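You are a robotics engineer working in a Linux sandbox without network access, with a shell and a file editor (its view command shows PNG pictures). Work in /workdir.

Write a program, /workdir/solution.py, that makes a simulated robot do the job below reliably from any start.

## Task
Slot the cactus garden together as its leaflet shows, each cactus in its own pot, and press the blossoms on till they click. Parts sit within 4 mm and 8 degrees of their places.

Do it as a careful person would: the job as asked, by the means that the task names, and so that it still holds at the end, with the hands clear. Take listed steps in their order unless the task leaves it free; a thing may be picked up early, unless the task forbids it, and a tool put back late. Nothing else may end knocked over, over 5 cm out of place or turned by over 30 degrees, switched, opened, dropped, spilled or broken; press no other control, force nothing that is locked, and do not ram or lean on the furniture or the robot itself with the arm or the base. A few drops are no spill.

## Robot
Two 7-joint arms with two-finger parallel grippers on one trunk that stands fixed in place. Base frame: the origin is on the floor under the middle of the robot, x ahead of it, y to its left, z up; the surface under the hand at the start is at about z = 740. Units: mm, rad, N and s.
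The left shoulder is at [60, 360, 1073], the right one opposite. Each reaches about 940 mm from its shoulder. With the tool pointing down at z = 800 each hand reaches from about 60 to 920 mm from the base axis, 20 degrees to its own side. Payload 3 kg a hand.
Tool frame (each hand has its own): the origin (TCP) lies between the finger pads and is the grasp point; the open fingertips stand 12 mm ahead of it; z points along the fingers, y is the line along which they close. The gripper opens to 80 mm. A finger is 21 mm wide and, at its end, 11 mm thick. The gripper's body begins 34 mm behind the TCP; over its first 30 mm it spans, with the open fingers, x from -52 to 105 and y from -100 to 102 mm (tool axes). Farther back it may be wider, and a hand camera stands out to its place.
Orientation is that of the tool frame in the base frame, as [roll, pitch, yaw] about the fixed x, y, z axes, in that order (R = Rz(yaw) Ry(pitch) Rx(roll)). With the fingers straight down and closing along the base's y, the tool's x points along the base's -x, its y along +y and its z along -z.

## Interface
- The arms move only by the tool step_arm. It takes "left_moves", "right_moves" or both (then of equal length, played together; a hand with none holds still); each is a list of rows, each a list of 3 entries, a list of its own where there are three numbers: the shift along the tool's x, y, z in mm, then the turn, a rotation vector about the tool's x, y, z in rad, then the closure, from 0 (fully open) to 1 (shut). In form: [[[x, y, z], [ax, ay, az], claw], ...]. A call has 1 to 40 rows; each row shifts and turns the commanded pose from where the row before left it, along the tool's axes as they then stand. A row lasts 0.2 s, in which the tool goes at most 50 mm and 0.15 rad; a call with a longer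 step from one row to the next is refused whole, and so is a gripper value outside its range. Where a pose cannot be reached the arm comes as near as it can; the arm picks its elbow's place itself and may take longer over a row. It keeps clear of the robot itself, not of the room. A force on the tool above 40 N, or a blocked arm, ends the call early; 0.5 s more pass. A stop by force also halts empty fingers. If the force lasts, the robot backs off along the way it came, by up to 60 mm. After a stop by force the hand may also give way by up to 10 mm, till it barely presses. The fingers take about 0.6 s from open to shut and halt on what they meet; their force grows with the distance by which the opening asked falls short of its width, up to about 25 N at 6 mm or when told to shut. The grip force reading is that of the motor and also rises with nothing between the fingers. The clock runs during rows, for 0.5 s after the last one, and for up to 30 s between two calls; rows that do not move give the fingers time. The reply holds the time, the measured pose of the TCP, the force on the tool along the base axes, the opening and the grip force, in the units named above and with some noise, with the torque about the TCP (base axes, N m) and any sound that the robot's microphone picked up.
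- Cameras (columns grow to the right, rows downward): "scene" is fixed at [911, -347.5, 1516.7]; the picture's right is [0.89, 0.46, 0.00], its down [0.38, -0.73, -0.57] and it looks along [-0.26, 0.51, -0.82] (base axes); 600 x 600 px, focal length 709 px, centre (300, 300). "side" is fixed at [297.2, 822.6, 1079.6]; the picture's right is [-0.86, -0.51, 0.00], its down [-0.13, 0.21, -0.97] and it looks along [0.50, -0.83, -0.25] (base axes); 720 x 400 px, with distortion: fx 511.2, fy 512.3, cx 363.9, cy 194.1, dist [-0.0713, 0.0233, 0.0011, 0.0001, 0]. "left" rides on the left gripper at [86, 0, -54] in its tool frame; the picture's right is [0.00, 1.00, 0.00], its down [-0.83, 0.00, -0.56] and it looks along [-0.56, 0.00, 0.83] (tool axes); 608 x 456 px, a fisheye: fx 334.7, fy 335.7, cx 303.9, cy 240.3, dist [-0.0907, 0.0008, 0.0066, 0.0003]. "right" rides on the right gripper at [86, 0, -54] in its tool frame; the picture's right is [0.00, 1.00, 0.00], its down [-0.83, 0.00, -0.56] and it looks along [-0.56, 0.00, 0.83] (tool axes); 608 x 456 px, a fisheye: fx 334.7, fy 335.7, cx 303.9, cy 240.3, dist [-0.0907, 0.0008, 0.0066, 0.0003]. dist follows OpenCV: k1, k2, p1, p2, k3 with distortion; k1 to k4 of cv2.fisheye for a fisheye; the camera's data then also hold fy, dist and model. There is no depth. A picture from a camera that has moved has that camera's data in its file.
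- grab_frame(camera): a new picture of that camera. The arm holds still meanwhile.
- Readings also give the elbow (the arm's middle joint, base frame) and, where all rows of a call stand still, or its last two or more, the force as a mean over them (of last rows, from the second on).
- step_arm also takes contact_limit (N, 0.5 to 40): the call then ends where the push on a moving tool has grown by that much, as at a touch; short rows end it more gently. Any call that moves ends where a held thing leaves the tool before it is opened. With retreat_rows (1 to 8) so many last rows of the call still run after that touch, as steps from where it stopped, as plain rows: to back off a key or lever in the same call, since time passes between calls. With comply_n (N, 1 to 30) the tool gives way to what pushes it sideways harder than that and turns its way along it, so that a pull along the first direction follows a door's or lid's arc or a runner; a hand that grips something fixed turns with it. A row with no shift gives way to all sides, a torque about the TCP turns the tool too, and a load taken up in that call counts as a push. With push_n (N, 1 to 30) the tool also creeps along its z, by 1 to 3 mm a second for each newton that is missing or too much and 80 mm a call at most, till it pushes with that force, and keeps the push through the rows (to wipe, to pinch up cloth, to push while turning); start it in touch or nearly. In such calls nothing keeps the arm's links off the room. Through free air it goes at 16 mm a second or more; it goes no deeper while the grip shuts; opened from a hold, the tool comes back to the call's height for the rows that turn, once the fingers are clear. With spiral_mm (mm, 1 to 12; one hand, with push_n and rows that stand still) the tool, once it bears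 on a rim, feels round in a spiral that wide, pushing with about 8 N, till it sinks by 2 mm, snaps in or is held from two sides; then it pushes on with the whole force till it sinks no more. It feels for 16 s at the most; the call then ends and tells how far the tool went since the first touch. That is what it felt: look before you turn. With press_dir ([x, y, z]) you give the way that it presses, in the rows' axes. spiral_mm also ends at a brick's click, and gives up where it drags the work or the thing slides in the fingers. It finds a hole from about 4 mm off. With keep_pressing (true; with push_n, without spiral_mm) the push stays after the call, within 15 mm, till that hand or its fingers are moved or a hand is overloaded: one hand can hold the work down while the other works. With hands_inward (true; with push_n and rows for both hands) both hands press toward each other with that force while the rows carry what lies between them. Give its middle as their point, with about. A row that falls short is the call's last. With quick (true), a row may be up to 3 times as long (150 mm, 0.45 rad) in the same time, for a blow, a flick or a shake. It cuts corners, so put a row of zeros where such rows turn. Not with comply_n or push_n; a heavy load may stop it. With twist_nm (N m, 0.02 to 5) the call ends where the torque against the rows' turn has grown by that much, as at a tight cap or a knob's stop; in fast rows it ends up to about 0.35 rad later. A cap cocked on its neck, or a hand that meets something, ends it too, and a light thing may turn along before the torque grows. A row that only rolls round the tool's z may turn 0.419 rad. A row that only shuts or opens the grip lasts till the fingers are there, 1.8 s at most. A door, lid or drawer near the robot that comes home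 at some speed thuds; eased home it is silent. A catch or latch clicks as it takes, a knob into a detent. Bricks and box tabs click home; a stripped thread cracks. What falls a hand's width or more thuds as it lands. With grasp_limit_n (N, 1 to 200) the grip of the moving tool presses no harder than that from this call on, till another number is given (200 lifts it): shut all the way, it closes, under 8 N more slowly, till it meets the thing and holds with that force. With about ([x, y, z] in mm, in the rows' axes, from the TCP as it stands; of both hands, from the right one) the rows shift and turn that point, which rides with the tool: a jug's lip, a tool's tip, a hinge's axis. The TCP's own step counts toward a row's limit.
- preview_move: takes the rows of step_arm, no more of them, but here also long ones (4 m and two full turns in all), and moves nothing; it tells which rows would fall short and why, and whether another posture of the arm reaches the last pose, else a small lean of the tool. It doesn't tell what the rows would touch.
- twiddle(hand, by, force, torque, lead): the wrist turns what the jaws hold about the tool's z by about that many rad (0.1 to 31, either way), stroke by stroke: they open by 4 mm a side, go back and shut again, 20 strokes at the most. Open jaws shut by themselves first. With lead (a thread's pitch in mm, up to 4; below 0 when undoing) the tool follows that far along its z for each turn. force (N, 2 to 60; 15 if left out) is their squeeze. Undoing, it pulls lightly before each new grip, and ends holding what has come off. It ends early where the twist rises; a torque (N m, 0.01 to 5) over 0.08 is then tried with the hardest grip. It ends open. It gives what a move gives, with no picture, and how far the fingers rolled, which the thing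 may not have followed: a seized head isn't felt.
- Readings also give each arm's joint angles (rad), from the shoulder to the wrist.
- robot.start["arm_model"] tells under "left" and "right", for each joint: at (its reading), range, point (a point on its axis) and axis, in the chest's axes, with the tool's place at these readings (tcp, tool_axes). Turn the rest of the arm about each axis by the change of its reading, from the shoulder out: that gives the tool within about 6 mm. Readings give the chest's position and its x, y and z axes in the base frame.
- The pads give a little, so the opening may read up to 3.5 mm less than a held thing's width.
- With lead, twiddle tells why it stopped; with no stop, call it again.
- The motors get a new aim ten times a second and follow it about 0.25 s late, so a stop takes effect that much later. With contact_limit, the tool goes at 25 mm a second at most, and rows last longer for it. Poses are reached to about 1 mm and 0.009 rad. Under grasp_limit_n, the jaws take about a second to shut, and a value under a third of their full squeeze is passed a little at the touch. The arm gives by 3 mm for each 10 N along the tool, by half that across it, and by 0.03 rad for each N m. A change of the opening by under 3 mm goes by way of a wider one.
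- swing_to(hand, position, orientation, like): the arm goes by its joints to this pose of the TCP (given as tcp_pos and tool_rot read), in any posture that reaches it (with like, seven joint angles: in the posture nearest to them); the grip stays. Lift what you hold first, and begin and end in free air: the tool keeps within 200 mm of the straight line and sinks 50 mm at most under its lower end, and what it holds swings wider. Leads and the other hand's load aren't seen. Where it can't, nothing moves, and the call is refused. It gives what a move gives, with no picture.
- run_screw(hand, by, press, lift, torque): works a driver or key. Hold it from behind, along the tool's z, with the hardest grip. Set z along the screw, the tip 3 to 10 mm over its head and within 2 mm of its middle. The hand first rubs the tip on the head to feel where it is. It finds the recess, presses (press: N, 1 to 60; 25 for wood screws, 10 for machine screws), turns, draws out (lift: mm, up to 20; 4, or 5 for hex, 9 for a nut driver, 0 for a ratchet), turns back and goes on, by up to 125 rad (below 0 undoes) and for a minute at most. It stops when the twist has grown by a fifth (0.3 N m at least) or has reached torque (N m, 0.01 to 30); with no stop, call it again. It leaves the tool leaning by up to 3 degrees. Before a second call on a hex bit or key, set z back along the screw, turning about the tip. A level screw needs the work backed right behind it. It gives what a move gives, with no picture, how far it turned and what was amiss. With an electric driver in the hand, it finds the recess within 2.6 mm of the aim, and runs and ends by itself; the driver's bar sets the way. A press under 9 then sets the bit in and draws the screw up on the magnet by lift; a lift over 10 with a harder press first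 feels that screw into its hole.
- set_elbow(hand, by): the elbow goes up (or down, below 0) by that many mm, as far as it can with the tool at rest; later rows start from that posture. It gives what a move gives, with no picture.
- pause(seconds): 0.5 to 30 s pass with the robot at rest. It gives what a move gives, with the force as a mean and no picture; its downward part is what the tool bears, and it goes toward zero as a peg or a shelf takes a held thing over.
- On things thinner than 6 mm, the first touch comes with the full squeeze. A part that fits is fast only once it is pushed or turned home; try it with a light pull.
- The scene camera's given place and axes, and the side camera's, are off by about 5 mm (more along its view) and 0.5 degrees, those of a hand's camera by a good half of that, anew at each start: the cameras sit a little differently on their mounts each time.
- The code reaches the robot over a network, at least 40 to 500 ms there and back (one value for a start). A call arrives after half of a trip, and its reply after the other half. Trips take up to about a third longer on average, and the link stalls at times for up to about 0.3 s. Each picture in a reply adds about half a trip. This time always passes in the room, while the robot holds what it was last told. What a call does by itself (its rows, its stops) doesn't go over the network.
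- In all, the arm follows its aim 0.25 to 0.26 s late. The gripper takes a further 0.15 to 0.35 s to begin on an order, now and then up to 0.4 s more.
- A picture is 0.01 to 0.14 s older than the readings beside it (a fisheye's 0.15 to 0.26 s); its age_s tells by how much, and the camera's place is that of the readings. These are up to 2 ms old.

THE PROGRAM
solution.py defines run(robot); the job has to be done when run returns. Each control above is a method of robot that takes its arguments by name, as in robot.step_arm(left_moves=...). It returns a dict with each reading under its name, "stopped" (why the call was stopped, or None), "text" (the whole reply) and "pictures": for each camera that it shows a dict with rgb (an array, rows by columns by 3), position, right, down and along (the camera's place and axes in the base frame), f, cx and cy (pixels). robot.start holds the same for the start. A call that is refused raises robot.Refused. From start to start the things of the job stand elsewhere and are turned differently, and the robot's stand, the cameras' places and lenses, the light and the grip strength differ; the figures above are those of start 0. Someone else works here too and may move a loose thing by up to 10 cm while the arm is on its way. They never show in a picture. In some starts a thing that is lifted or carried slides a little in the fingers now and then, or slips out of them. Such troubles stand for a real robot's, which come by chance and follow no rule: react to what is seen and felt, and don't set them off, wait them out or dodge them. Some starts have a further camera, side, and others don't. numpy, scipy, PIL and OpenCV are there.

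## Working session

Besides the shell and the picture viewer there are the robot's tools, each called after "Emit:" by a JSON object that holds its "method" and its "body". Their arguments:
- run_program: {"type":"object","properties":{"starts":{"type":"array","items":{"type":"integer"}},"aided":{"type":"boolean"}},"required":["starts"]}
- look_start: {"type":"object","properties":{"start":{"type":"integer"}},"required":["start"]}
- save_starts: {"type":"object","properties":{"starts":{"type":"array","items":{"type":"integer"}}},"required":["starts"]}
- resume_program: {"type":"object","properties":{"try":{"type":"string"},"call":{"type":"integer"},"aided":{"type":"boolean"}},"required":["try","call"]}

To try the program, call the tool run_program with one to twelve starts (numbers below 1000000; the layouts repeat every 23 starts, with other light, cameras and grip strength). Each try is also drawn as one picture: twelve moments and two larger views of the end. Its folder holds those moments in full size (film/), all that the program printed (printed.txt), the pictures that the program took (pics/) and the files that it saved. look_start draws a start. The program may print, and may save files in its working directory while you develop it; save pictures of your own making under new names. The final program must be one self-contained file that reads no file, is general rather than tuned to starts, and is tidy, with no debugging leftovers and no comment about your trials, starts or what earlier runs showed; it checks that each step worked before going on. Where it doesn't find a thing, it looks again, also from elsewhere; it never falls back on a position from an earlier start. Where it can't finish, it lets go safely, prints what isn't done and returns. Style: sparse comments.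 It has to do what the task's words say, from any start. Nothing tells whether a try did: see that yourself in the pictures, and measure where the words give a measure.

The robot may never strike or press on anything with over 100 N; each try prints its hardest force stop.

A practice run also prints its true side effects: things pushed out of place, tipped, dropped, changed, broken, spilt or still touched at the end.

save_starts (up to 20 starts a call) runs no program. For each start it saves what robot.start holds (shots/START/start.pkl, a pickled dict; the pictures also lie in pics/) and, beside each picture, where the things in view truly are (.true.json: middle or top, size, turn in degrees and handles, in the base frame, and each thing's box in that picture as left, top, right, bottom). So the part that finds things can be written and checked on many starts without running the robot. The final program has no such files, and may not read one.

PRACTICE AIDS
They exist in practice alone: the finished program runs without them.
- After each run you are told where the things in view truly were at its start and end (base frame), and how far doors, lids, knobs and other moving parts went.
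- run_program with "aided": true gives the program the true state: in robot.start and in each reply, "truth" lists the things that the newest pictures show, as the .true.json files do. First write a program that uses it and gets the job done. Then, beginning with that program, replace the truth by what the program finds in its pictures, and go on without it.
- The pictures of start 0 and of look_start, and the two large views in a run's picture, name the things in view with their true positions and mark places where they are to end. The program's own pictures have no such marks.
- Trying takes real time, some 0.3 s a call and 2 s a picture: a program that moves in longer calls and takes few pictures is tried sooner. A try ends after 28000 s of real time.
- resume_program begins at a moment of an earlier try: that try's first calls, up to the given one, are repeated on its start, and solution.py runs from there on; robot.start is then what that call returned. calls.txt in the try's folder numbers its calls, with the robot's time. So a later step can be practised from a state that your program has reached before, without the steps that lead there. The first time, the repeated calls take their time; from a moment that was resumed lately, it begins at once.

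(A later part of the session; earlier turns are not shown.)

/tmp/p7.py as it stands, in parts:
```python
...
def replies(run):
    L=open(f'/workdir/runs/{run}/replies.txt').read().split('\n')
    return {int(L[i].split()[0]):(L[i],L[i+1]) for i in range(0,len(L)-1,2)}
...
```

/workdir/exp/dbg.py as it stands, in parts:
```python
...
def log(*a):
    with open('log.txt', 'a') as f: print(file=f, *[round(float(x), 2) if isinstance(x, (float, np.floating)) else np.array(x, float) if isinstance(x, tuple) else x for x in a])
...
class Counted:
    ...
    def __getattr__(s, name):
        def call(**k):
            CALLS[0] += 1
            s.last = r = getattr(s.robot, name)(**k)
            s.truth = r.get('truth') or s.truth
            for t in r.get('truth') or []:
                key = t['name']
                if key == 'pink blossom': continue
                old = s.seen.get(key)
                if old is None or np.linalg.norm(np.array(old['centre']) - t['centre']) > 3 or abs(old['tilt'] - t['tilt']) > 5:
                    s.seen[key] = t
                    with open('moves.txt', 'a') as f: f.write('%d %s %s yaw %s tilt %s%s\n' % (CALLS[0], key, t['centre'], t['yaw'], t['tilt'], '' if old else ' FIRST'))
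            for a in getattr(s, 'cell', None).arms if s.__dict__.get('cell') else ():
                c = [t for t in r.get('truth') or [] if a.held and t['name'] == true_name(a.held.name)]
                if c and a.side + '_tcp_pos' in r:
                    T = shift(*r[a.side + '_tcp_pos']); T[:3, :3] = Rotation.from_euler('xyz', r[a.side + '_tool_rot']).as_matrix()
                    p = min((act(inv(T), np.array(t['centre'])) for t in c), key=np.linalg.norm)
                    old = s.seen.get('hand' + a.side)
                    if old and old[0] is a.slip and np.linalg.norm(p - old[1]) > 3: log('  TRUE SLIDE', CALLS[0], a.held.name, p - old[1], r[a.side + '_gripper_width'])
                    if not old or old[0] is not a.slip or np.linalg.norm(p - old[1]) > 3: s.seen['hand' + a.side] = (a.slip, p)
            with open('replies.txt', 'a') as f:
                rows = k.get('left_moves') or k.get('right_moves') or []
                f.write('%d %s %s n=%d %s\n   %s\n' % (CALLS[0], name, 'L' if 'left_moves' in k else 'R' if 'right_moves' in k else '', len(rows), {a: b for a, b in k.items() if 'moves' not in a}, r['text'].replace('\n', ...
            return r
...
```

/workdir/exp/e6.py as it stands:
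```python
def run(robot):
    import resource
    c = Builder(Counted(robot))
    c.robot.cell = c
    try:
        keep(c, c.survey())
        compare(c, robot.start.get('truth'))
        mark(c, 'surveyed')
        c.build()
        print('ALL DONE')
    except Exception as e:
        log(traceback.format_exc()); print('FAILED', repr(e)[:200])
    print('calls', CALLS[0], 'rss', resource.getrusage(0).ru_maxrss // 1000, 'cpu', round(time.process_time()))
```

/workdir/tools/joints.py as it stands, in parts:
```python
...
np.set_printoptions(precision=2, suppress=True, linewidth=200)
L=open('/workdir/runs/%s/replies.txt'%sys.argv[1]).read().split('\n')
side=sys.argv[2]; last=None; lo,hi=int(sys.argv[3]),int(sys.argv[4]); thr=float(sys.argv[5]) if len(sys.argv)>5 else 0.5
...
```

```bash
cd /workdir; cat > tools/tl.sh <<'EOF'
#!/bin/bash
# tl.sh run pattern lines: log from the first match on
echo "=== $1"; grep -v -E '^(leaflet|base \[|  File|    |Traceback|$)' /workdir/runs/$1/log.txt | sed -n "/$2/,\$p" | cut -c1-${W:-170} | awk '!seen[$0]++' | head -${3:-40}
EOF
chmod +x tools/tl.sh; grep -H 'TRUE SLIDE' runs/025*/log.txt | sed 's/runs.025_//; s/log.txt//'; tools/tl.sh 025_start1 '^blossom' 20; tools/tl.sh 025_start16 '^sign' 30;  tools/tl.sh 025_start5 '^sign' 12; tools/tl.sh 025_start22 '^blossom 2' 22
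```

```text
start1/:  TRUE SLIDE 165 cream pot [-0.51 -0.2  -3.51] 51.7
start1/:  TRUE SLIDE 257 broad paddle [-0.06 -1.76  8.1 ] 4.7
start1/:  TRUE SLIDE 363 pegged paddle [ 2.48  0.61 -1.81] 4.6
start1/:  TRUE SLIDE 395 pegged round [-2.7  -0.56  1.33] 4.6
start10/:  TRUE SLIDE 273 broad round [ 1.29 -3.01 -0.4 ] 4.9
start10/:  TRUE SLIDE 489 blossom 1 [ 2.39 -0.48 -3.43] 22.4
start10/:  TRUE SLIDE 506 blossom 1 [-0.47 -1.84 -2.71] 22.6
start10/:  TRUE SLIDE 507 blossom 1 [ 1.78  2.77 -0.56] 22.5
start22/:  TRUE SLIDE 86 fence [ 0.04 -0.73  3.6 ] 4.7
start22/:  TRUE SLIDE 146 cream pot [-0.1  -0.58 -4.39] 51.8
start22/:  TRUE SLIDE 320 broad round [-2.16  1.3   2.62] 5.0
start22/:  TRUE SLIDE 329 broad round [ 1.36 -3.64 -2.72] 5.0
start22/:  TRUE SLIDE 358 broad tall [-0.3   0.05 28.38] 4.4
start22/:  TRUE SLIDE 561 blossom 2 [-3.2   2.09  6.78] 0.3
start22/:  TRUE SLIDE 568 blossom 2 [ 1.02  0.47 12.44] 0.3
start22/:  TRUE SLIDE 571 blossom 2 [-2.13 -1.91  9.93] 0.3
start22/:  TRUE SLIDE 574 blossom 2 [-1.69  1.29 11.58] 0.3
start22/:  TRUE SLIDE 577 blossom 2 [ 1.02  0.31 12.31] 0.3
start22/:  TRUE SLIDE 580 blossom 2 [-0.93  2.55 10.86] 0.3
start22/:  TRUE SLIDE 582 blossom 2 [ -0.54  -1.15 -14.12] 0.3
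start5/:  TRUE SLIDE 502 blossom 2 [-1.69  2.62 -0.27] 23.4
start5/:  TRUE SLIDE 505 blossom 2 [ 2.79 -1.47  0.29] 23.4
=== 025_start1
blossom 0 r w22 t1 y30 e0/0 r3,7 s56,6 c8
  agree [0.47]
  agree [0.54]
 pick [ 0.08 -0.36 -0.01  0.42 -0.08 -0.14] [0.43, 0.51]
 width 22.3 22 [-0.3  0.8 -0.4]
  then r w23 t1 y30 e0/0 r30,8 s54,6 c2
  wide pegged round [0.34 0.35] [-1.6   2.95 -1.08  2.02  1.36 -0.31]
  agree [0.31 0.4 ]
 slip [ 0.99  0.11 -0.51  0.38 -0.59  0.4 ] off [ 2.13 -2.4  33.9   1.56  2.43  0.27] True
TROUBLE the right hand can't line up the blossom 0
#420 trouble t=749 cpu=129
blossom 0 NONE
<run_path>.Lost: there's no room to put down the blossom 0
=== 025_start16
sign r w66 t54 y-179 e0/0 r3,1 s19,45 c68
  agree [0.48]
refused it found no way there; nothing moved right [601.31 277.93 834.99] [609.41 235.99 837.91] [ 95.  73.  49.  24.  -1. -26.] [-67.  65.  19.  63.  53.  37.  77.]
refused it found no way there; nothing moved right [601.31 277.93 880.  ] [609.41 235.99 837.91] [ 95.  71.  47.  22.  -2. -27.] [-65.  60.  16.  67.  56.  40.  79.]
refused it found no way there; nothing moved right [601.31 277.93 920.  ] [609.25 236.02 920.51] [ 88.  64.  41.  19.  -2. -27.] [-62.  55.  11.  68.  59.  42.  80.]
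TROUBLE no way to the sign
#578 trouble t=1035 cpu=162
sign l w66 t52 y-179 e0/0 r3,0 s3,36 c79
  wide sign [0.38 0.39] [ 0.44  0.53 -1.04 -1.56  0.02 -0.44]
  agree [0.47]
  agree [0.49]
 pick [-0.55  0.91 -0.81 -1.61  0.18 -0.21] [0.43, 0.46]
 width 64.9 66 [-0.4  0.7  0.6]
  then l w65 t52 y-179 e0/0 r30,0 s8,36 c67
refused it found no way there; nothing moved left [ 601.73  275.82 1020.  ] [601.73 275.82 829.32] [502. 466. 419. 391. 407. 471.] [  25.    2.   -7.  151.   32.  -27. -1
  wide sign [0.37 0.38 0.39 0.28 0.3 ] [ 5.2  -0.07 -4.07  0.26 -1.93 -0.17]
  agree [0.45 0.44]
 slip [ 5.23 -0.07 -4.08  0.24 -1.95 -0.16] off [ 1.77 -0.05 41.61 -0.08 -1.86  0.14] True
  wide sign [0.33 0.19 0.35 0.32 0.32] [-19.32   0.15   7.23   0.01   0.74   0.9 ]
  agree [0.4  0.34]
 slip [-14.27   0.11   2.47   0.23  -1.06   0.74] off [ 6.01  0.91 -4.04 -0.67  0.98 -0.46] True
  wide sign [0.28 0.17 0.39 0.27 0.26] [ 7.33  0.23  1.37  0.23 -4.21 -0.69]
  agree [0.46 0.42]
 slip [-6.88  0.42  3.93  0.48 -5.25  0.05] off [-3.99 -1.48 17.    0.27 -4.09  0.66] True
  wide sign [0.27 0.22 0.29 0.22 0.2 ] [ 2.1  -0.34 -7.25 -0.55 15.93 -1.  ]
  agree [0.34 0.38]
 slip [-4.34  0.15 -2.98 -0.04 10.72 -0.9 ] off [-3.09  0.82 19.7   1.15 16.03  0.05] True
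  wide sign [0.15 0.22 0.2  0.18 0.25] [-27.68   0.12   9.41   0.1    7.    -1.53]
  agree [0.37 0.54]
 slip [-29.9    0.7   11.25  -0.04  17.78  -2.43] off [  6.05   1.04 -14.18   1.18   7.09   0.93] True
=== 025_start5
sign l w66 t52 y179 e0/0 r4,0 s38,11 c93
  agree [0.48]
  agree [0.54]
 pick [ 0.74  0.02 -0.66  0.15  0.57 -0.07] [0.46, 0.52]
 width 65.0 66 [ 0.1 -0.4  0.6]
  then l w66 t52 y179 e0/0 r30,0 s39,11 c87
TROUBLE no way to the place of the sign
#525 trouble t=932 cpu=150
sign l w66 t52 y179 e0/0 r30,0 s39,11 c95
#526 trouble t=945 cpu=162
sign l w66 t52 y179 e0/0 r30,0 s39,11 c103
#527 trouble t=958 cpu=176
=== 025_start22
blossom 2 r w22 t0 y86 e0/0 r3,10 s54,54 c6
  agree [0.48]
  agree [0.56]
 pick [ 0.58  0.38 -0.24  0.12  0.53 -0.34] [0.44, 0.54]
 width 22.2 22 [ 0.5 -0.5  0.6]
  then r w23 t0 y86 e0/0 r30,10 s54,54 c0
  agree [0.3  0.42]
 slip [ 0.84  0.2  -0.9   0.05 -1.17  0.27] off [ 1.79 -0.25 33.2  -1.27  1.72  0.27] True
  agree [0.33 0.43]
 slip [ 1.4   0.2  -1.25 -0.43 -1.75  0.32] off [ 0.46  0.3  13.24 -0.5   0.53 -0.41] True
#541 hover blossom 2 t=978 cpu=169
 insert [0. 0.] 0.43 True heard: snap
  wide blossom 2 [0.34 0.39] [-0.44 -0.62 -0.13 -1.41  1.5  -9.2 ]
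  agree [0.45]
 placed [-0.48 -0.63 -0.09 -1.43  1.72 -9.21]
blossom 2 r w22 t0 y86 e0/0 r10,10 s54,53 c1
  wide blossom 2 [0.32 0.37] [ 0.38  0.72  0.34  3.5  -1.8   0.12]
  wide blossom 2 [0.41 0.44] [ 3.28  1.56  4.17 -1.74 -0.42 -0.96]
  agree [0.5]
  wide blossom 2 [0.33 0.37] [-3.72 -2.48 -4.89 -1.84  2.92 -0.09]
 pick [ 0.59  0.66  0.55  0.06  0.12 -0.59] [0.31, 0.46]
 width 22.3 22 [ 0.4 -0.2  0.4]
```

```bash
cd /workdir; cat > tools/rp.sh <<'EOF'
#!/bin/bash
# rp.sh run from to: condensed replies
python3 - "$@" <<'PY'
import sys,re
L=open('/workdir/runs/%s/replies.txt'%sys.argv[1]).read().split('\n')
for h,r in zip(L[::2],L[1::2]):
    n=int(h.split()[0])
    if not int(sys.argv[2])<=n<=int(sys.argv[3]): continue
    side='left' if ' L ' in h or "'hand': 'left'" in h else 'right' if ' R ' in h or "'hand': 'right'" in h else None
    h=re.sub(r"\{'hand.*",side or '',h)
    parts=[p.strip() for p in r.split('|')]
    keep=[p.split(': ',1)[1] for p in parts if side and p.startswith(tuple(side+k for k in ('_tcp','_tool','_force','_gripper','_finger')))]
    print(h,*keep,*[p[:230] for p in parts if not p.startswith(('left','right','t:','chest','taken','truth'))])
PY
EOF
chmod +x tools/rp.sh; tools/rp.sh 025_start1 412 421; tools/rp.sh 025_start22 355 360; grep -B3 -A12 'TRUE SLIDE 358' runs/025_start22/log.txt | cut -c1-150;  tools/rp.sh 025_start16 590 612; grep sign runs/025_start16/moves.txt
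```

```text
412 step_arm R n=5 {'contact_limit': 10} [634.7, -245.3, 802.5] [-3.133, -0.001, -0.433] [0.0, 0.3, 0.2] 22.3 38.9
413 step_arm R n=4 {} [634.7, -244.9, 828.9] [-3.133, -0.001, -0.433] [-0.6, -0.8, 0.7] 22.3 39.2
414 swing_to  n=0 right [634.4, -245.6, 919.5] [3.141, -0.005, -0.434] [0.9, 0.3, 0.6] 22.3 39.1
415 swing_to  n=0 right [702.3, 122.0, 919.9] [3.132, 0.024, -2.614] [0.2, 0.0, 1.0] 22.3 39.1
416 swing_to  n=0 right [703.4, 120.9, 897.9] [3.131, 0.027, -2.615] [-0.2, -0.4, 0.7] 22.3 38.8
417 swing_to  n=0 left [769.9, 240.9, 992.1] [3.137, 0.448, 1.044] [0.6, -0.5, -1.3] 13.5 0.0
418 grab_frame  n=0 {'camera': 'right'}
419 grab_frame  n=0 {'camera': 'left'}
420 step_arm R n=5 {} [705.7, 122.0, 882.8] [3.132, -0.011, -2.613] [-0.7, -0.2, 0.1] 22.3 38.9
421 step_arm R n=1 {} [705.8, 122.1, 882.8] [3.132, -0.01, -2.613] [0.0, 0.7, -1.0] 22.3 38.7
355 step_arm L n=5 {} [708.5, 0.9, 876.4] [-3.128, 0.006, 1.511] [0.0, 0.5, -0.2] 4.6 25.0
356 grab_frame  n=0 {'camera': 'left'}
357 grab_frame  n=0 {'camera': 'right'}
358 step_arm L n=3 {} [707.7, 1.4, 874.7] [-3.136, 0.013, 1.502] [0.3, -0.2, -0.5] 4.4 25.3
359 preview_move L n=2 {} every row is in reach
360 step_arm L n=28 {'contact_limit': 4} [708.2, 1.3, 874.7] [-3.138, 0.013, 1.502] [0.5, 0.1, -0.7] 4.4 24.8 stopped in row 6 (left hand): the force on the tool changed by as much as was asked; the commanded pose now lies on the row's line, as far along as the tool got
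 slip [-0.3   0.33 -0.54  0.02  0.11  0.27] off [ 0.83  1.5  51.43  0.23  0.43  0.14] True
  agree [0.5  0.61]
 slip [-0.77  0.32 -0.31  0.08  0.15  0.31] off [-0.75 -0.14 30.16  0.28  0.65  0.16] True
  TRUE SLIDE 358 broad tall [-0.3   0.05 28.38] 4.4
#358 hover broad tall t=657 cpu=125
 insert [0. 0.] 27.81 True 
 insert [0.6 0. ] 28.41 True 
  wide broad tall [0.26 0.22 0.27 0.31 0.43] [ 0.78  0.13 29.87  0.26  0.85 -0.34]
  agree [0.47 0.63]
 slip [-0.84  0.45 29.42  0.28  0.87 -0.07] off [-0.03  0.85  8.51  0.45  0.25  0.02] True
  agree [0.47 0.64]
 slip [-0.63  0.45 29.3   0.06  0.9  -0.11] off [-0.31 -0.12 31.35 -0.02 -0.42  0.11] True
#369 hover broad tall t=670 cpu=128
 insert [0. 0.] -0.4 True 
  agree [0.42]
 placed [-0.02 -0.36 -0.28  0.32 -0.36  0.01]
590 step_arm L n=1 {} [602.4, 277.6, 778.9] [-3.103, -0.905, -0.057] [-0.4, 0.7, 0.6] 64.9 41.3
591 step_arm L n=6 {'contact_limit': 10} [602.0, 276.2, 805.9] [-3.104, -0.906, -0.057] [0.3, 0.5, 0.2] 64.9 41.0
592 step_arm L n=4 {} [601.4, 277.2, 829.3] [-3.104, -0.907, -0.056] [0.4, -0.5, 0.7] 64.9 40.8
594 swing_to  n=0 left [594.4, 100.8, 901.4] [-3.141, -0.913, 0.006] [0.1, 0.3, -0.2] 64.9 41.4
595 swing_to  n=0 left [666.2, 67.0, 809.2] [3.141, -0.911, 0.008] [0.3, 1.0, -0.4] 64.9 40.8
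596 swing_to  n=0 right [630.8, -142.4, 891.3] [-3.142, 0.618, -1.744] [1.1, -0.7, 0.3] 75.8 0.1
597 grab_frame  n=0 {'camera': 'left'}
598 grab_frame  n=0 {'camera': 'right'}
599 step_arm L n=5 {} [666.5, 66.0, 782.3] [3.137, -0.95, 0.011] [-0.9, -0.8, 2.9] 64.9 41.0
600 grab_frame  n=0 {'camera': 'left'}
601 grab_frame  n=0 {'camera': 'right'}
602 step_arm L n=4 {} [673.9, 69.4, 799.7] [3.121, -0.926, 0.033] [0.1, -0.4, 0.1] 64.9 41.3
603 grab_frame  n=0 {'camera': 'left'}
604 grab_frame  n=0 {'camera': 'right'}
605 step_arm L n=3 {} [667.0, 67.3, 795.1] [3.13, -0.997, 0.008] [-0.7, -1.1, 0.3] 64.9 40.9
606 grab_frame  n=0 {'camera': 'left'}
607 grab_frame  n=0 {'camera': 'right'}
608 step_arm L n=5 {} [672.7, 67.9, 789.4] [-3.132, -0.721, -0.011] [0.4, -0.7, 0.4] 64.9 40.8
609 grab_frame  n=0 {'camera': 'left'}
610 grab_frame  n=0 {'camera': 'right'}
611 step_arm L n=5 {} [685.9, 66.5, 813.4] [-3.105, -0.594, -0.037] [0.1, 0.0, 0.0] 64.9 40.8
612 preview_move L n=1 {} every row is in reach
1 yellow sign [603.0, 278.0, 768.0] yaw -91.0 tilt 0 FIRST
591 yellow sign [601.0, 276.0, 794.0] yaw -91.0 tilt 1
592 yellow sign [601.0, 277.0, 818.0] yaw -91.0 tilt 1
594 yellow sign [594.0, 101.0, 889.0] yaw -89.0 tilt 1
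595 yellow sign [666.0, 67.0, 798.0] yaw -89.0 tilt 1
599 yellow sign [667.0, 66.0, 772.0] yaw -89.0 tilt 2
602 yellow sign [674.0, 69.0, 786.0] yaw -89.0 tilt 2
605 yellow sign [668.0, 67.0, 783.0] yaw -90.0 tilt 5
608 yellow sign [670.0, 67.0, 777.0] yaw -90.0 tilt 11
611 yellow sign [682.0, 67.0, 803.0] yaw -91.0 tilt 18
613 yellow sign [682.0, 67.0, 788.0] yaw -91.0 tilt 18
614 yellow sign [684.0, 67.0, 771.0] yaw -89.0 tilt 25
```

```bash
cd /workdir; grep -A1 '^420 ' runs/025_start1/replies.txt | tr '|' '\n' | tail -4; W=150 tools/tl.sh 025_start10 '^blossom' 48; tools/rp.sh 025_start10 470 492 | cut -c1-200;  grep -E '^4[6-9][0-9]|^5' runs/025_start10/moves.txt | head -20
```

```text
 right hand out of reach, approached as far as the arm can: row 3 (row 3: the arm is stretched; short by 7.0 mm and 0.017 rad) 
 right joints allow a turn about the tool's z of: [1.92, -3.84] 
 chest position: [-0.7, 0.1, 1073.7] 
 chest axes: [[1.0, 0.0, 0.0], [0.0, 1.0, 0.0], [0.0, 0.0, 1.0]]
=== 025_start10
blossom 0 r w22 t0 y134 e0/0 r3,7 s54,37 c7
  agree [0.5]
  agree [0.49]
 pick [ 0.95  0.5   0.5   0.19 -0.24  0.02] [0.46, 0.47]
 width 23.9 22 [-0.2  0.2 -0.5]
  then r w24 t0 y-45 e0/0 r30,7 s60,37 c1
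  agree [0.36 0.44]
 slip [ 0.03 -0.04 -0.52 -0.41 -1.07  0.06] off [ 0.24 -2.07 33.61  1.64  1.41  0.33] True
  agree [0.36 0.47]
 slip [-0.29 -0.03 -0.26 -0.58 -1.04 -0.05] off [-0.08  0.94 12.57 -0.12  0.49 -0.29] True
#403 hover blossom 0 t=824 cpu=109
 insert [0. 0.] 0.5 True heard: snap
  agree [0.45]
 placed [0.15 0.06 0.09 0.19 1.36 0.5 ]
#409 blossom 0 done t=832 cpu=110
blossom 1 r w22 t0 y134 e0/0 r3,10 s60,43 c7
  wide blossom 1 [0.49 0.49] [-0.11  0.4   0.5  -1.67  1.69 -0.57]
  agree [0.56]
  agree [0.48]
 pick [-0.29  0.25 -0.12 -1.53  1.62  0.02] [0.51, 0.46]
 width 22.1 22 [-0.8  0.1  0.2]
  then r w23 t0 y134 e0/0 r23,10 s60,43 c0
  agree [0.28 0.35]
 slip [ 1.39 -0.08 -0.88 -0.13 -1.61 -0.18] off [ 1.22 -0.25 33.18  1.21  2.29  0.06] True
  agree [0.28 0.36]
 slip [ 1.1  -0.12 -0.74 -0.12 -1.6  -0.28] off [-0.29  0.15 12.86  0.05 -0.05  0.32] True
#432 hover blossom 1 t=881 cpu=115
 insert [0. 0.] 0.39 True heard: snap
  wide blossom 1 [0.35 0.41] [0.29 0.37 0.17 1.58 0.55 8.21]
  agree [0.47]
 placed [0.34 0.34 0.17 1.57 0.6  8.24]
blossom 1 r w22 t0 y134 e0/0 r11,10 s43,43 c0
  agree [0.39]
  wide blossom 1 [0.38 0.39] [-0.75 -3.19  1.97 -3.71  3.57  2.11]
 pick [-0.91 -2.63  1.08 -4.08  1.46  1.23] [0.2, 0.43]
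 width 22.9 22 [-0.1 -0.3  0.3]
  then r w23 t0 y74 e0/0 r30,11 s47,43 c0
refused it found no way there; nothing moved left [501.37 -86.46 988.68] [ 380.06  174.8  1013.6 ] [261. 212. 165. 117.  69.  32.] [ 43.  11.   6. 128
refused it found no way there; nothing moved left [ 501.37  -86.46 1020.  ] [ 380.06  174.8  1013.6 ] [261. 214. 169. 124.  76.  33.] [ 41.   8.   6. 
refused it found no way there; nothing moved left [ 501.37  -86.46 1060.  ] [ 379.56  175.01 1060.06] [260. 214. 170. 127.  86.  46.] [ 46.   4.   0. 
refused it found no way there; nothing moved left [ 555.35  -87.64 1014.03] [ 379.56  175.01 1060.06] [260. 216. 171. 127.  79.  28.] [ 37.  16.   3. 
refused it found no way there; nothing moved left [ 555.35  -87.64 1060.  ] [ 379.56  175.01 1060.06] [260. 217. 174. 131.  89.  40.] [ 36.  13.   3. 
refused it found no way there; nothing moved left [ 555.35  -87.64 1100.  ] [ 379.56  175.01 1060.06] [260. 217. 177. 135.  93.  44.] [ 41.  11.  -2. 
refused it found no way there; nothing moved left [ 480.92  -51.04 1049.03] [ 379.56  175.01 1060.06] [260. 222. 186. 150. 113.  78.] [ 54.  -1. -10. 
refused it found no way there; nothing moved left [ 480.92  -51.04 1060.  ] [ 379.97  174.56 1013.09] [261. 224. 187. 150. 114.  79.] [ 30.  -2.  14. 
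refused it found no way there; nothing moved left [ 480.92  -51.04 1100.  ] [ 379.97  174.56 1013.09] [261. 223. 187. 151. 114.  77.] [ 49.  -5.  -5. 
  wide pegged tall [0.15 0.16] [ 0.45  0.02  1.03 -5.81 -0.09  6.81]
  agree [0.3  0.21]
470 step_arm R n=4 {} [590.6, -193.5, 899.3] [3.086, -0.226, -1.692] [0.8, 0.2, 1.8] 22.4 26.9
471 grab_frame  n=0 {'camera': 'right'}
472 grab_frame  n=0 {'camera': 'left'}
473 step_arm R n=3 {} [588.9, -184.0, 898.3] [3.084, -0.267, -1.706] [1.2, -0.4, 0.6] 22.4 26.5
474 grab_frame  n=0 {'camera': 'right'}
475 grab_frame  n=0 {'camera': 'left'}
476 swing_to  n=0 right [344.4, -411.7, 960.5] [-3.137, -0.005, 2.963] [-0.7, 0.1, -0.9] 22.4 26.4
477 swing_to  n=0 right [345.1, -411.0, 953.2] [-3.139, -0.002, 2.97] [0.5, 0.3, -0.2] 22.4 27.1
478 swing_to  n=0 left [480.6, -187.7, 969.6] [-3.138, 0.016, 2.88] [0.3, -0.8, 0.2] 13.6 0.1
479 grab_frame  n=0 {'camera': 'left'}
480 swing_to  n=0 left [547.7, -242.5, 987.3] [-3.141, -0.253, -2.361] [-0.3, 0.5, 0.6] 13.6 0.0
481 grab_frame  n=0 {'camera': 'left'}
482 swing_to  n=0 left [548.6, -242.8, 1060.9] [-3.141, -0.253, -2.363] [1.3, 0.1, -0.1] 13.6 0.0
483 swing_to  n=0 left [510.2, -244.0, 1060.4] [3.141, 0.099, -1.577] [1.0, 0.2, -0.6] 13.6 0.0
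484 swing_to  n=0 left [511.2, -243.6, 959.7] [3.141, 0.099, -1.575] [0.0, -0.2, 0.4] 13.6 0.1
485 grab_frame  n=0 {'camera': 'left'}
486 step_arm R n=1 {} [345.0, -411.2, 953.3] [-3.139, -0.002, 2.97] [0.4, 0.1, -0.1] 22.4 26.7
487 swing_to  n=0 left [463.1, -179.7, 980.1] [-3.134, 0.1, -1.575] [0.8, 0.3, -0.7] 13.6 0.1
488 swing_to  n=0 left [379.8, 175.5, 1013.1] [3.139, 0.002, 2.618] [0.6, 0.1, -0.1] 13.6 0.0
489 swing_to  n=0 right [559.0, -215.9, 918.5] [-3.135, -0.022, -2.136] [1.6, -2.1, 25.1] 22.4 26.3
490 swing_to  n=0 left [580.7, -65.9, 976.4] [3.141, 0.628, 1.391] [1.0, -0.1, -0.2] 13.6 0.1
491 grab_frame  n=0 {'camera': 'right'}
492 grab_frame  n=0 {'camera': 'left'}
51 blue pot [843.0, -323.0, 830.0] yaw 151.0 tilt 1
52 blue pot [506.0, -197.0, 831.0] yaw 120.0 tilt 1
53 blue pot [506.0, -197.0, 797.0] yaw 120.0 tilt 1
57 blue pot [506.0, -197.0, 777.0] yaw 120.0 tilt 1
467 broad tall cactus half [582.0, -217.0, 814.0] yaw -46.0 tilt 5
467 pegged tall cactus half [584.0, -215.0, 831.0] yaw 42.0 tilt 6
470 orange pot [579.0, -218.0, 770.0] yaw -45.0 tilt 10
470 broad tall cactus half [582.0, -209.0, 817.0] yaw -45.0 tilt 12
470 pegged tall cactus half [583.0, -206.0, 828.0] yaw 45.0 tilt 13
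473 orange pot [578.0, -217.0, 773.0] yaw -46.0 tilt 14
473 broad tall cactus half [581.0, -204.0, 819.0] yaw -46.0 tilt 16
473 pegged tall cactus half [582.0, -201.0, 829.0] yaw 44.0 tilt 17
476 orange pot [549.0, -234.0, 772.0] yaw -55.0 tilt 0
476 broad tall cactus half [549.0, -234.0, 819.0] yaw -55.0 tilt 0
476 pegged tall cactus half [345.0, -412.0, 887.0] yaw -47.0 tilt 2
477 pegged tall cactus half [345.0, -411.0, 881.0] yaw -47.0 tilt 2
489 orange pot [555.0, -223.0, 773.0] yaw -43.0 tilt 5
489 broad tall cactus half [557.0, -215.0, 821.0] yaw -43.0 tilt 9
489 pegged tall cactus half [555.0, -228.0, 851.0] yaw 15.0 tilt 12
493 orange pot [558.0, -221.0, 772.0] yaw -52.0 tilt 0
```

```bash
cd /workdir; grep -v -E '^(leaflet|base \[|  File|    |Traceback|$|  agree| slip)' runs/025_start2/log.txt | cut -c1-150 | head -70; tools/rp.sh 025_start2 218 224 | cut -c1-250
```

```text
find pegged tall [0.37, 0.21, 0.2] [ 776.33 -293.94  744.13]
find pegged paddle [0.24, 0.17] [ 776.05 -256.73  744.12]
find pegged paddle [0.37] [ 776.09 -252.    743.72]
#36 surveyed t=65 cpu=24
blue pot r w0 t24 y40 e0/0 r12,14 s30,28 c38 SLIDE [-9 34]
 pick [-0.45 -0.65  0.68 -0.1   0.39 -0.05] [0.37, 0.53]
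 touch [-0.86 -0.92 -6.37]
TROUBLE the fingers missed the top of the blue pot
#44 trouble t=99 cpu=33
blue pot r w0 t24 y-124 e0/0 r18,18 s19,21 c37 SLIDE [-9 34]
  look for blue pot 0.06
  found blue pot [ 15.15 -45.97  -1.23   0.     0.36   3.51]
TROUBLE the blue pot was not where it had been
#54 trouble t=124 cpu=42
blue pot r w53 t13 y0 e13/5 r2,3 s14,29 c34
cream pot r w53 t8 y0 e0/0 r2,3 s3,52 c20
orange pot l w60 t14 y-179 e0/0 r5,9 s18,34 c17 @[-36  14]/-15
 pick [-0.05 -0.    0.35 -0.05 -0.62 -0.2 ] [0.64, 0.58]
 width 51.9 60.64 [0.3 0.9 3. ]
 in hand 51.9 [-1.89  0.33 -0.87  0.59  1.75 14.79] [0.49 0.45 0.43 0.31 0.27]
  then l w52 t16 y-164 e0/0 r18,10 s23,30 c10 @[-36 -14]/15
#79 hover orange pot t=184 cpu=66
 insert [0. 0.] -1.04 True 
 placed [ 0.28 -0.3   0.25  0.03 -0.04  0.43]
orange pot l w53 t0 y0 e0/0 r11,5 s47,38 c2
blue pot r w53 t12 y0 e13/5 r2,2 s14,29 c35
cream pot r w53 t7 y0 e0/0 r2,3 s3,52 c20
orange pot l w53 t0 y0 e0/0 r11,5 s47,38 c2
fence l w5 t0 y-89 e0/0 r18,11 s55,20 c0
  wide fence [0.36 0.37] [ 1.04  1.26  0.18  0.09 -1.19 -0.08]
 pick [ 0.45 -0.17  0.31  0.03 -0.28 -0.08] [0.59, 0.6]
 width 4.4 5.0 [ 0.2  0.2 -0.5]
  then l w4 t0 y-89 e0/0 r30,11 s61,20 c0
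refused it found no way there; nothing moved right [ 676.66 -130.26  868.05] [ 424.21 -424.99 1013.74] [338. 278. 218. 162.  95.  44.] [-12.  30.  -9.
refused it found no way there; nothing moved right [ 676.66 -130.26  868.05] [ 676.74 -130.    900.  ] [41. 41. 41. 41. 42. 44.] [-12.  30.  -9. 114. 
refused it found no way there; nothing moved right [ 676.74 -130.    940.  ] [ 676.74 -130.    900.  ] [41. 40. 41. 42. 43. 45.] [-13.  21.  -7. 117. 
  wide fence [0.18 0.18 0.49 0.49 0.49] [-1.06  0.27 18.4   0.33  0.08 -0.05]
#116 hover fence t=257 cpu=88
 insert [0. 0.] 8.83 True 
 insert [0.6 0. ] 8.83 True 
 insert [-0.6 -0. ] 7.13 True 
 insert [1.2 0. ] 7.43 True 
 insert [-1.2 -0. ] 6.03 True 
 insert [0.3 0. ] 4.73 True 
 insert [-0.3 -0. ] 5.64 True 
 insert [0.9 0. ] 5.23 True 
 insert [-0.9 -0. ] 5.43 True 
 insert [1.7 0. ] 4.53 True 
 insert [-1.7 -0. ] 5.04 True 
refused it found no way there; nothing moved right [ 677.   -130.86  864.19] [ 585.11 -140.42  891.96] [91. 80. 78. 78. 71. 48.] [-10.  31. -11. 114. 
refused it found no way there; nothing moved right [ 677.   -130.86  864.19] [ 676.85 -130.87  899.85] [42. 42. 43. 44. 46. 48.] [-10.  31. -11. 114. 
refused it found no way there; nothing moved right [ 676.85 -130.87  940.  ] [ 676.85 -130.87  899.85] [42. 41. 41. 41. 42. 44.] [-13.  21.  -7. 117. 
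#140 hover fence t=298 cpu=90
 insert [0. 0.] -0.36 True 
 placed [-0.36 -0.75 -0.04 -0.01  0.4   0.13]
#146 fence done t=306 cpu=91
cream pot r w53 t7 y-179 e0/0 r2,3 s3,42 c25
 pick [-0.23 -0.24 -0.85  0.1   0.05  0.19] [0.62, 0.68]
 width 52.3 53.0 [-0.4  0.2  0.2]
 in hand 52.3 [-0.84 -0.5   1.17 -0.36  1.03 -0.23] [0.53 0.51 0.48 0.34 0.26]
  then r w53 t6 y-179 e0/0 r30,3 s8,43 c6
#170 hover cream pot t=353 cpu=102
 insert [0. 0.] 0.6 True 
 placed [-0.32 -0.11  0.09  0.26  0.1  -0.16]
#176 cream pot done t=360 cpu=103
blue pot r w53 t12 y-179 e13/5 r5,3 s14,29 c20
 pick [-0.35  0.07  0.19  0.26 -0.13 -0.32] [0.5, 0.58]
 width 52.2 53.0 [-0.5 -0.4  0. ]
 in hand 52.2 [-0.41 -0.31 -0.01  0.03  0.64  0.4 ] [0.61 0.6  0.57 0.48 0.31]
  then r w53 t12 y0 e13/5 r16,3 s17,29 c11
218 step_arm L n=6 {'contact_limit': 6} [660.2, -14.5, 789.0] [-3.139, -0.264, 0.281] [0.1, 0.5, -0.3] 62.8 0.1
219 step_arm L n=2 {} [660.2, -14.8, 789.4] [-3.139, -0.264, 0.281] [0.3, -0.6, -0.3] 62.8 0.2
220 step_arm L n=1 {} [660.2, -14.5, 790.0] [-3.139, -0.264, 0.281] [0.4, 0.1, -0.2] 51.9 24.4
221 step_arm L n=6 {'contact_limit': 10} [660.6, -16.7, 814.7] [-3.141, -0.259, 0.281] [0.0, -0.6, -0.1] 0.0 14.3 stopped in row 6 (left hand): the held thing left the tool; the commanded pose is now the measured one
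222 step_arm L n=1 {} [660.6, -16.7, 814.6] [-3.141, -0.259, 0.281] [-0.1, -1.1, 0.9] 0.0 15.3
223 swing_to  n=0 left [425.0, 424.4, 1014.3] [3.141, -0.001, -2.965] [-0.9, -0.1, 0.5] 0.0 15.4
224 swing_to  n=0 right [625.3, -99.1, 948.0] [-3.132, 0.009, -2.076] [0.2, 0.1, -0.8] 78.0 0.1
```

```bash
cd /workdir; wc -l src/*.py exp/dbg.py exp/e6.py; ls; ls tools exp; ls runs* 2>/dev/null | tail -30
```

```text
   67 src/a_math.py
  211 src/b_shapes.py
  333 src/c_vision.py
  218 src/d_arm.py
  198 src/e_cell.py
  105 src/f_survey.py
  275 src/g_jobs.py
  323 src/h_work.py
  112 exp/dbg.py
   13 exp/e6.py
 1855 total
exp
pics
runs
shots
solution.py
src
start0
tools
v
exp:
dbg.py
e1.py
e2.py
e3.py
e4.py
e5.py
e6.py
e7.py
e8.py
lib0.py

tools:
build.sh
cam.py
dev.py
ed.py
joints.py
lg.sh
maps.py
mont.py
offline.py
paramfit.py
plans.py
resurvey.py
rp.sh
show.py
tl.sh
truth.py
use.sh
016_start0
017_start0
018_start0
019_start1
019_start10
019_start12
019_start2
019_start20
019_start5
020_start1
020_start10
020_start16
020_start19
020_start2
020_start5
021_start0
022_start19
023_start0
024_start1
024_start10
024_start16
024_start2
024_start22
024_start5
025_start1
025_start10
025_start16
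025_start2
025_start22
025_start5
```

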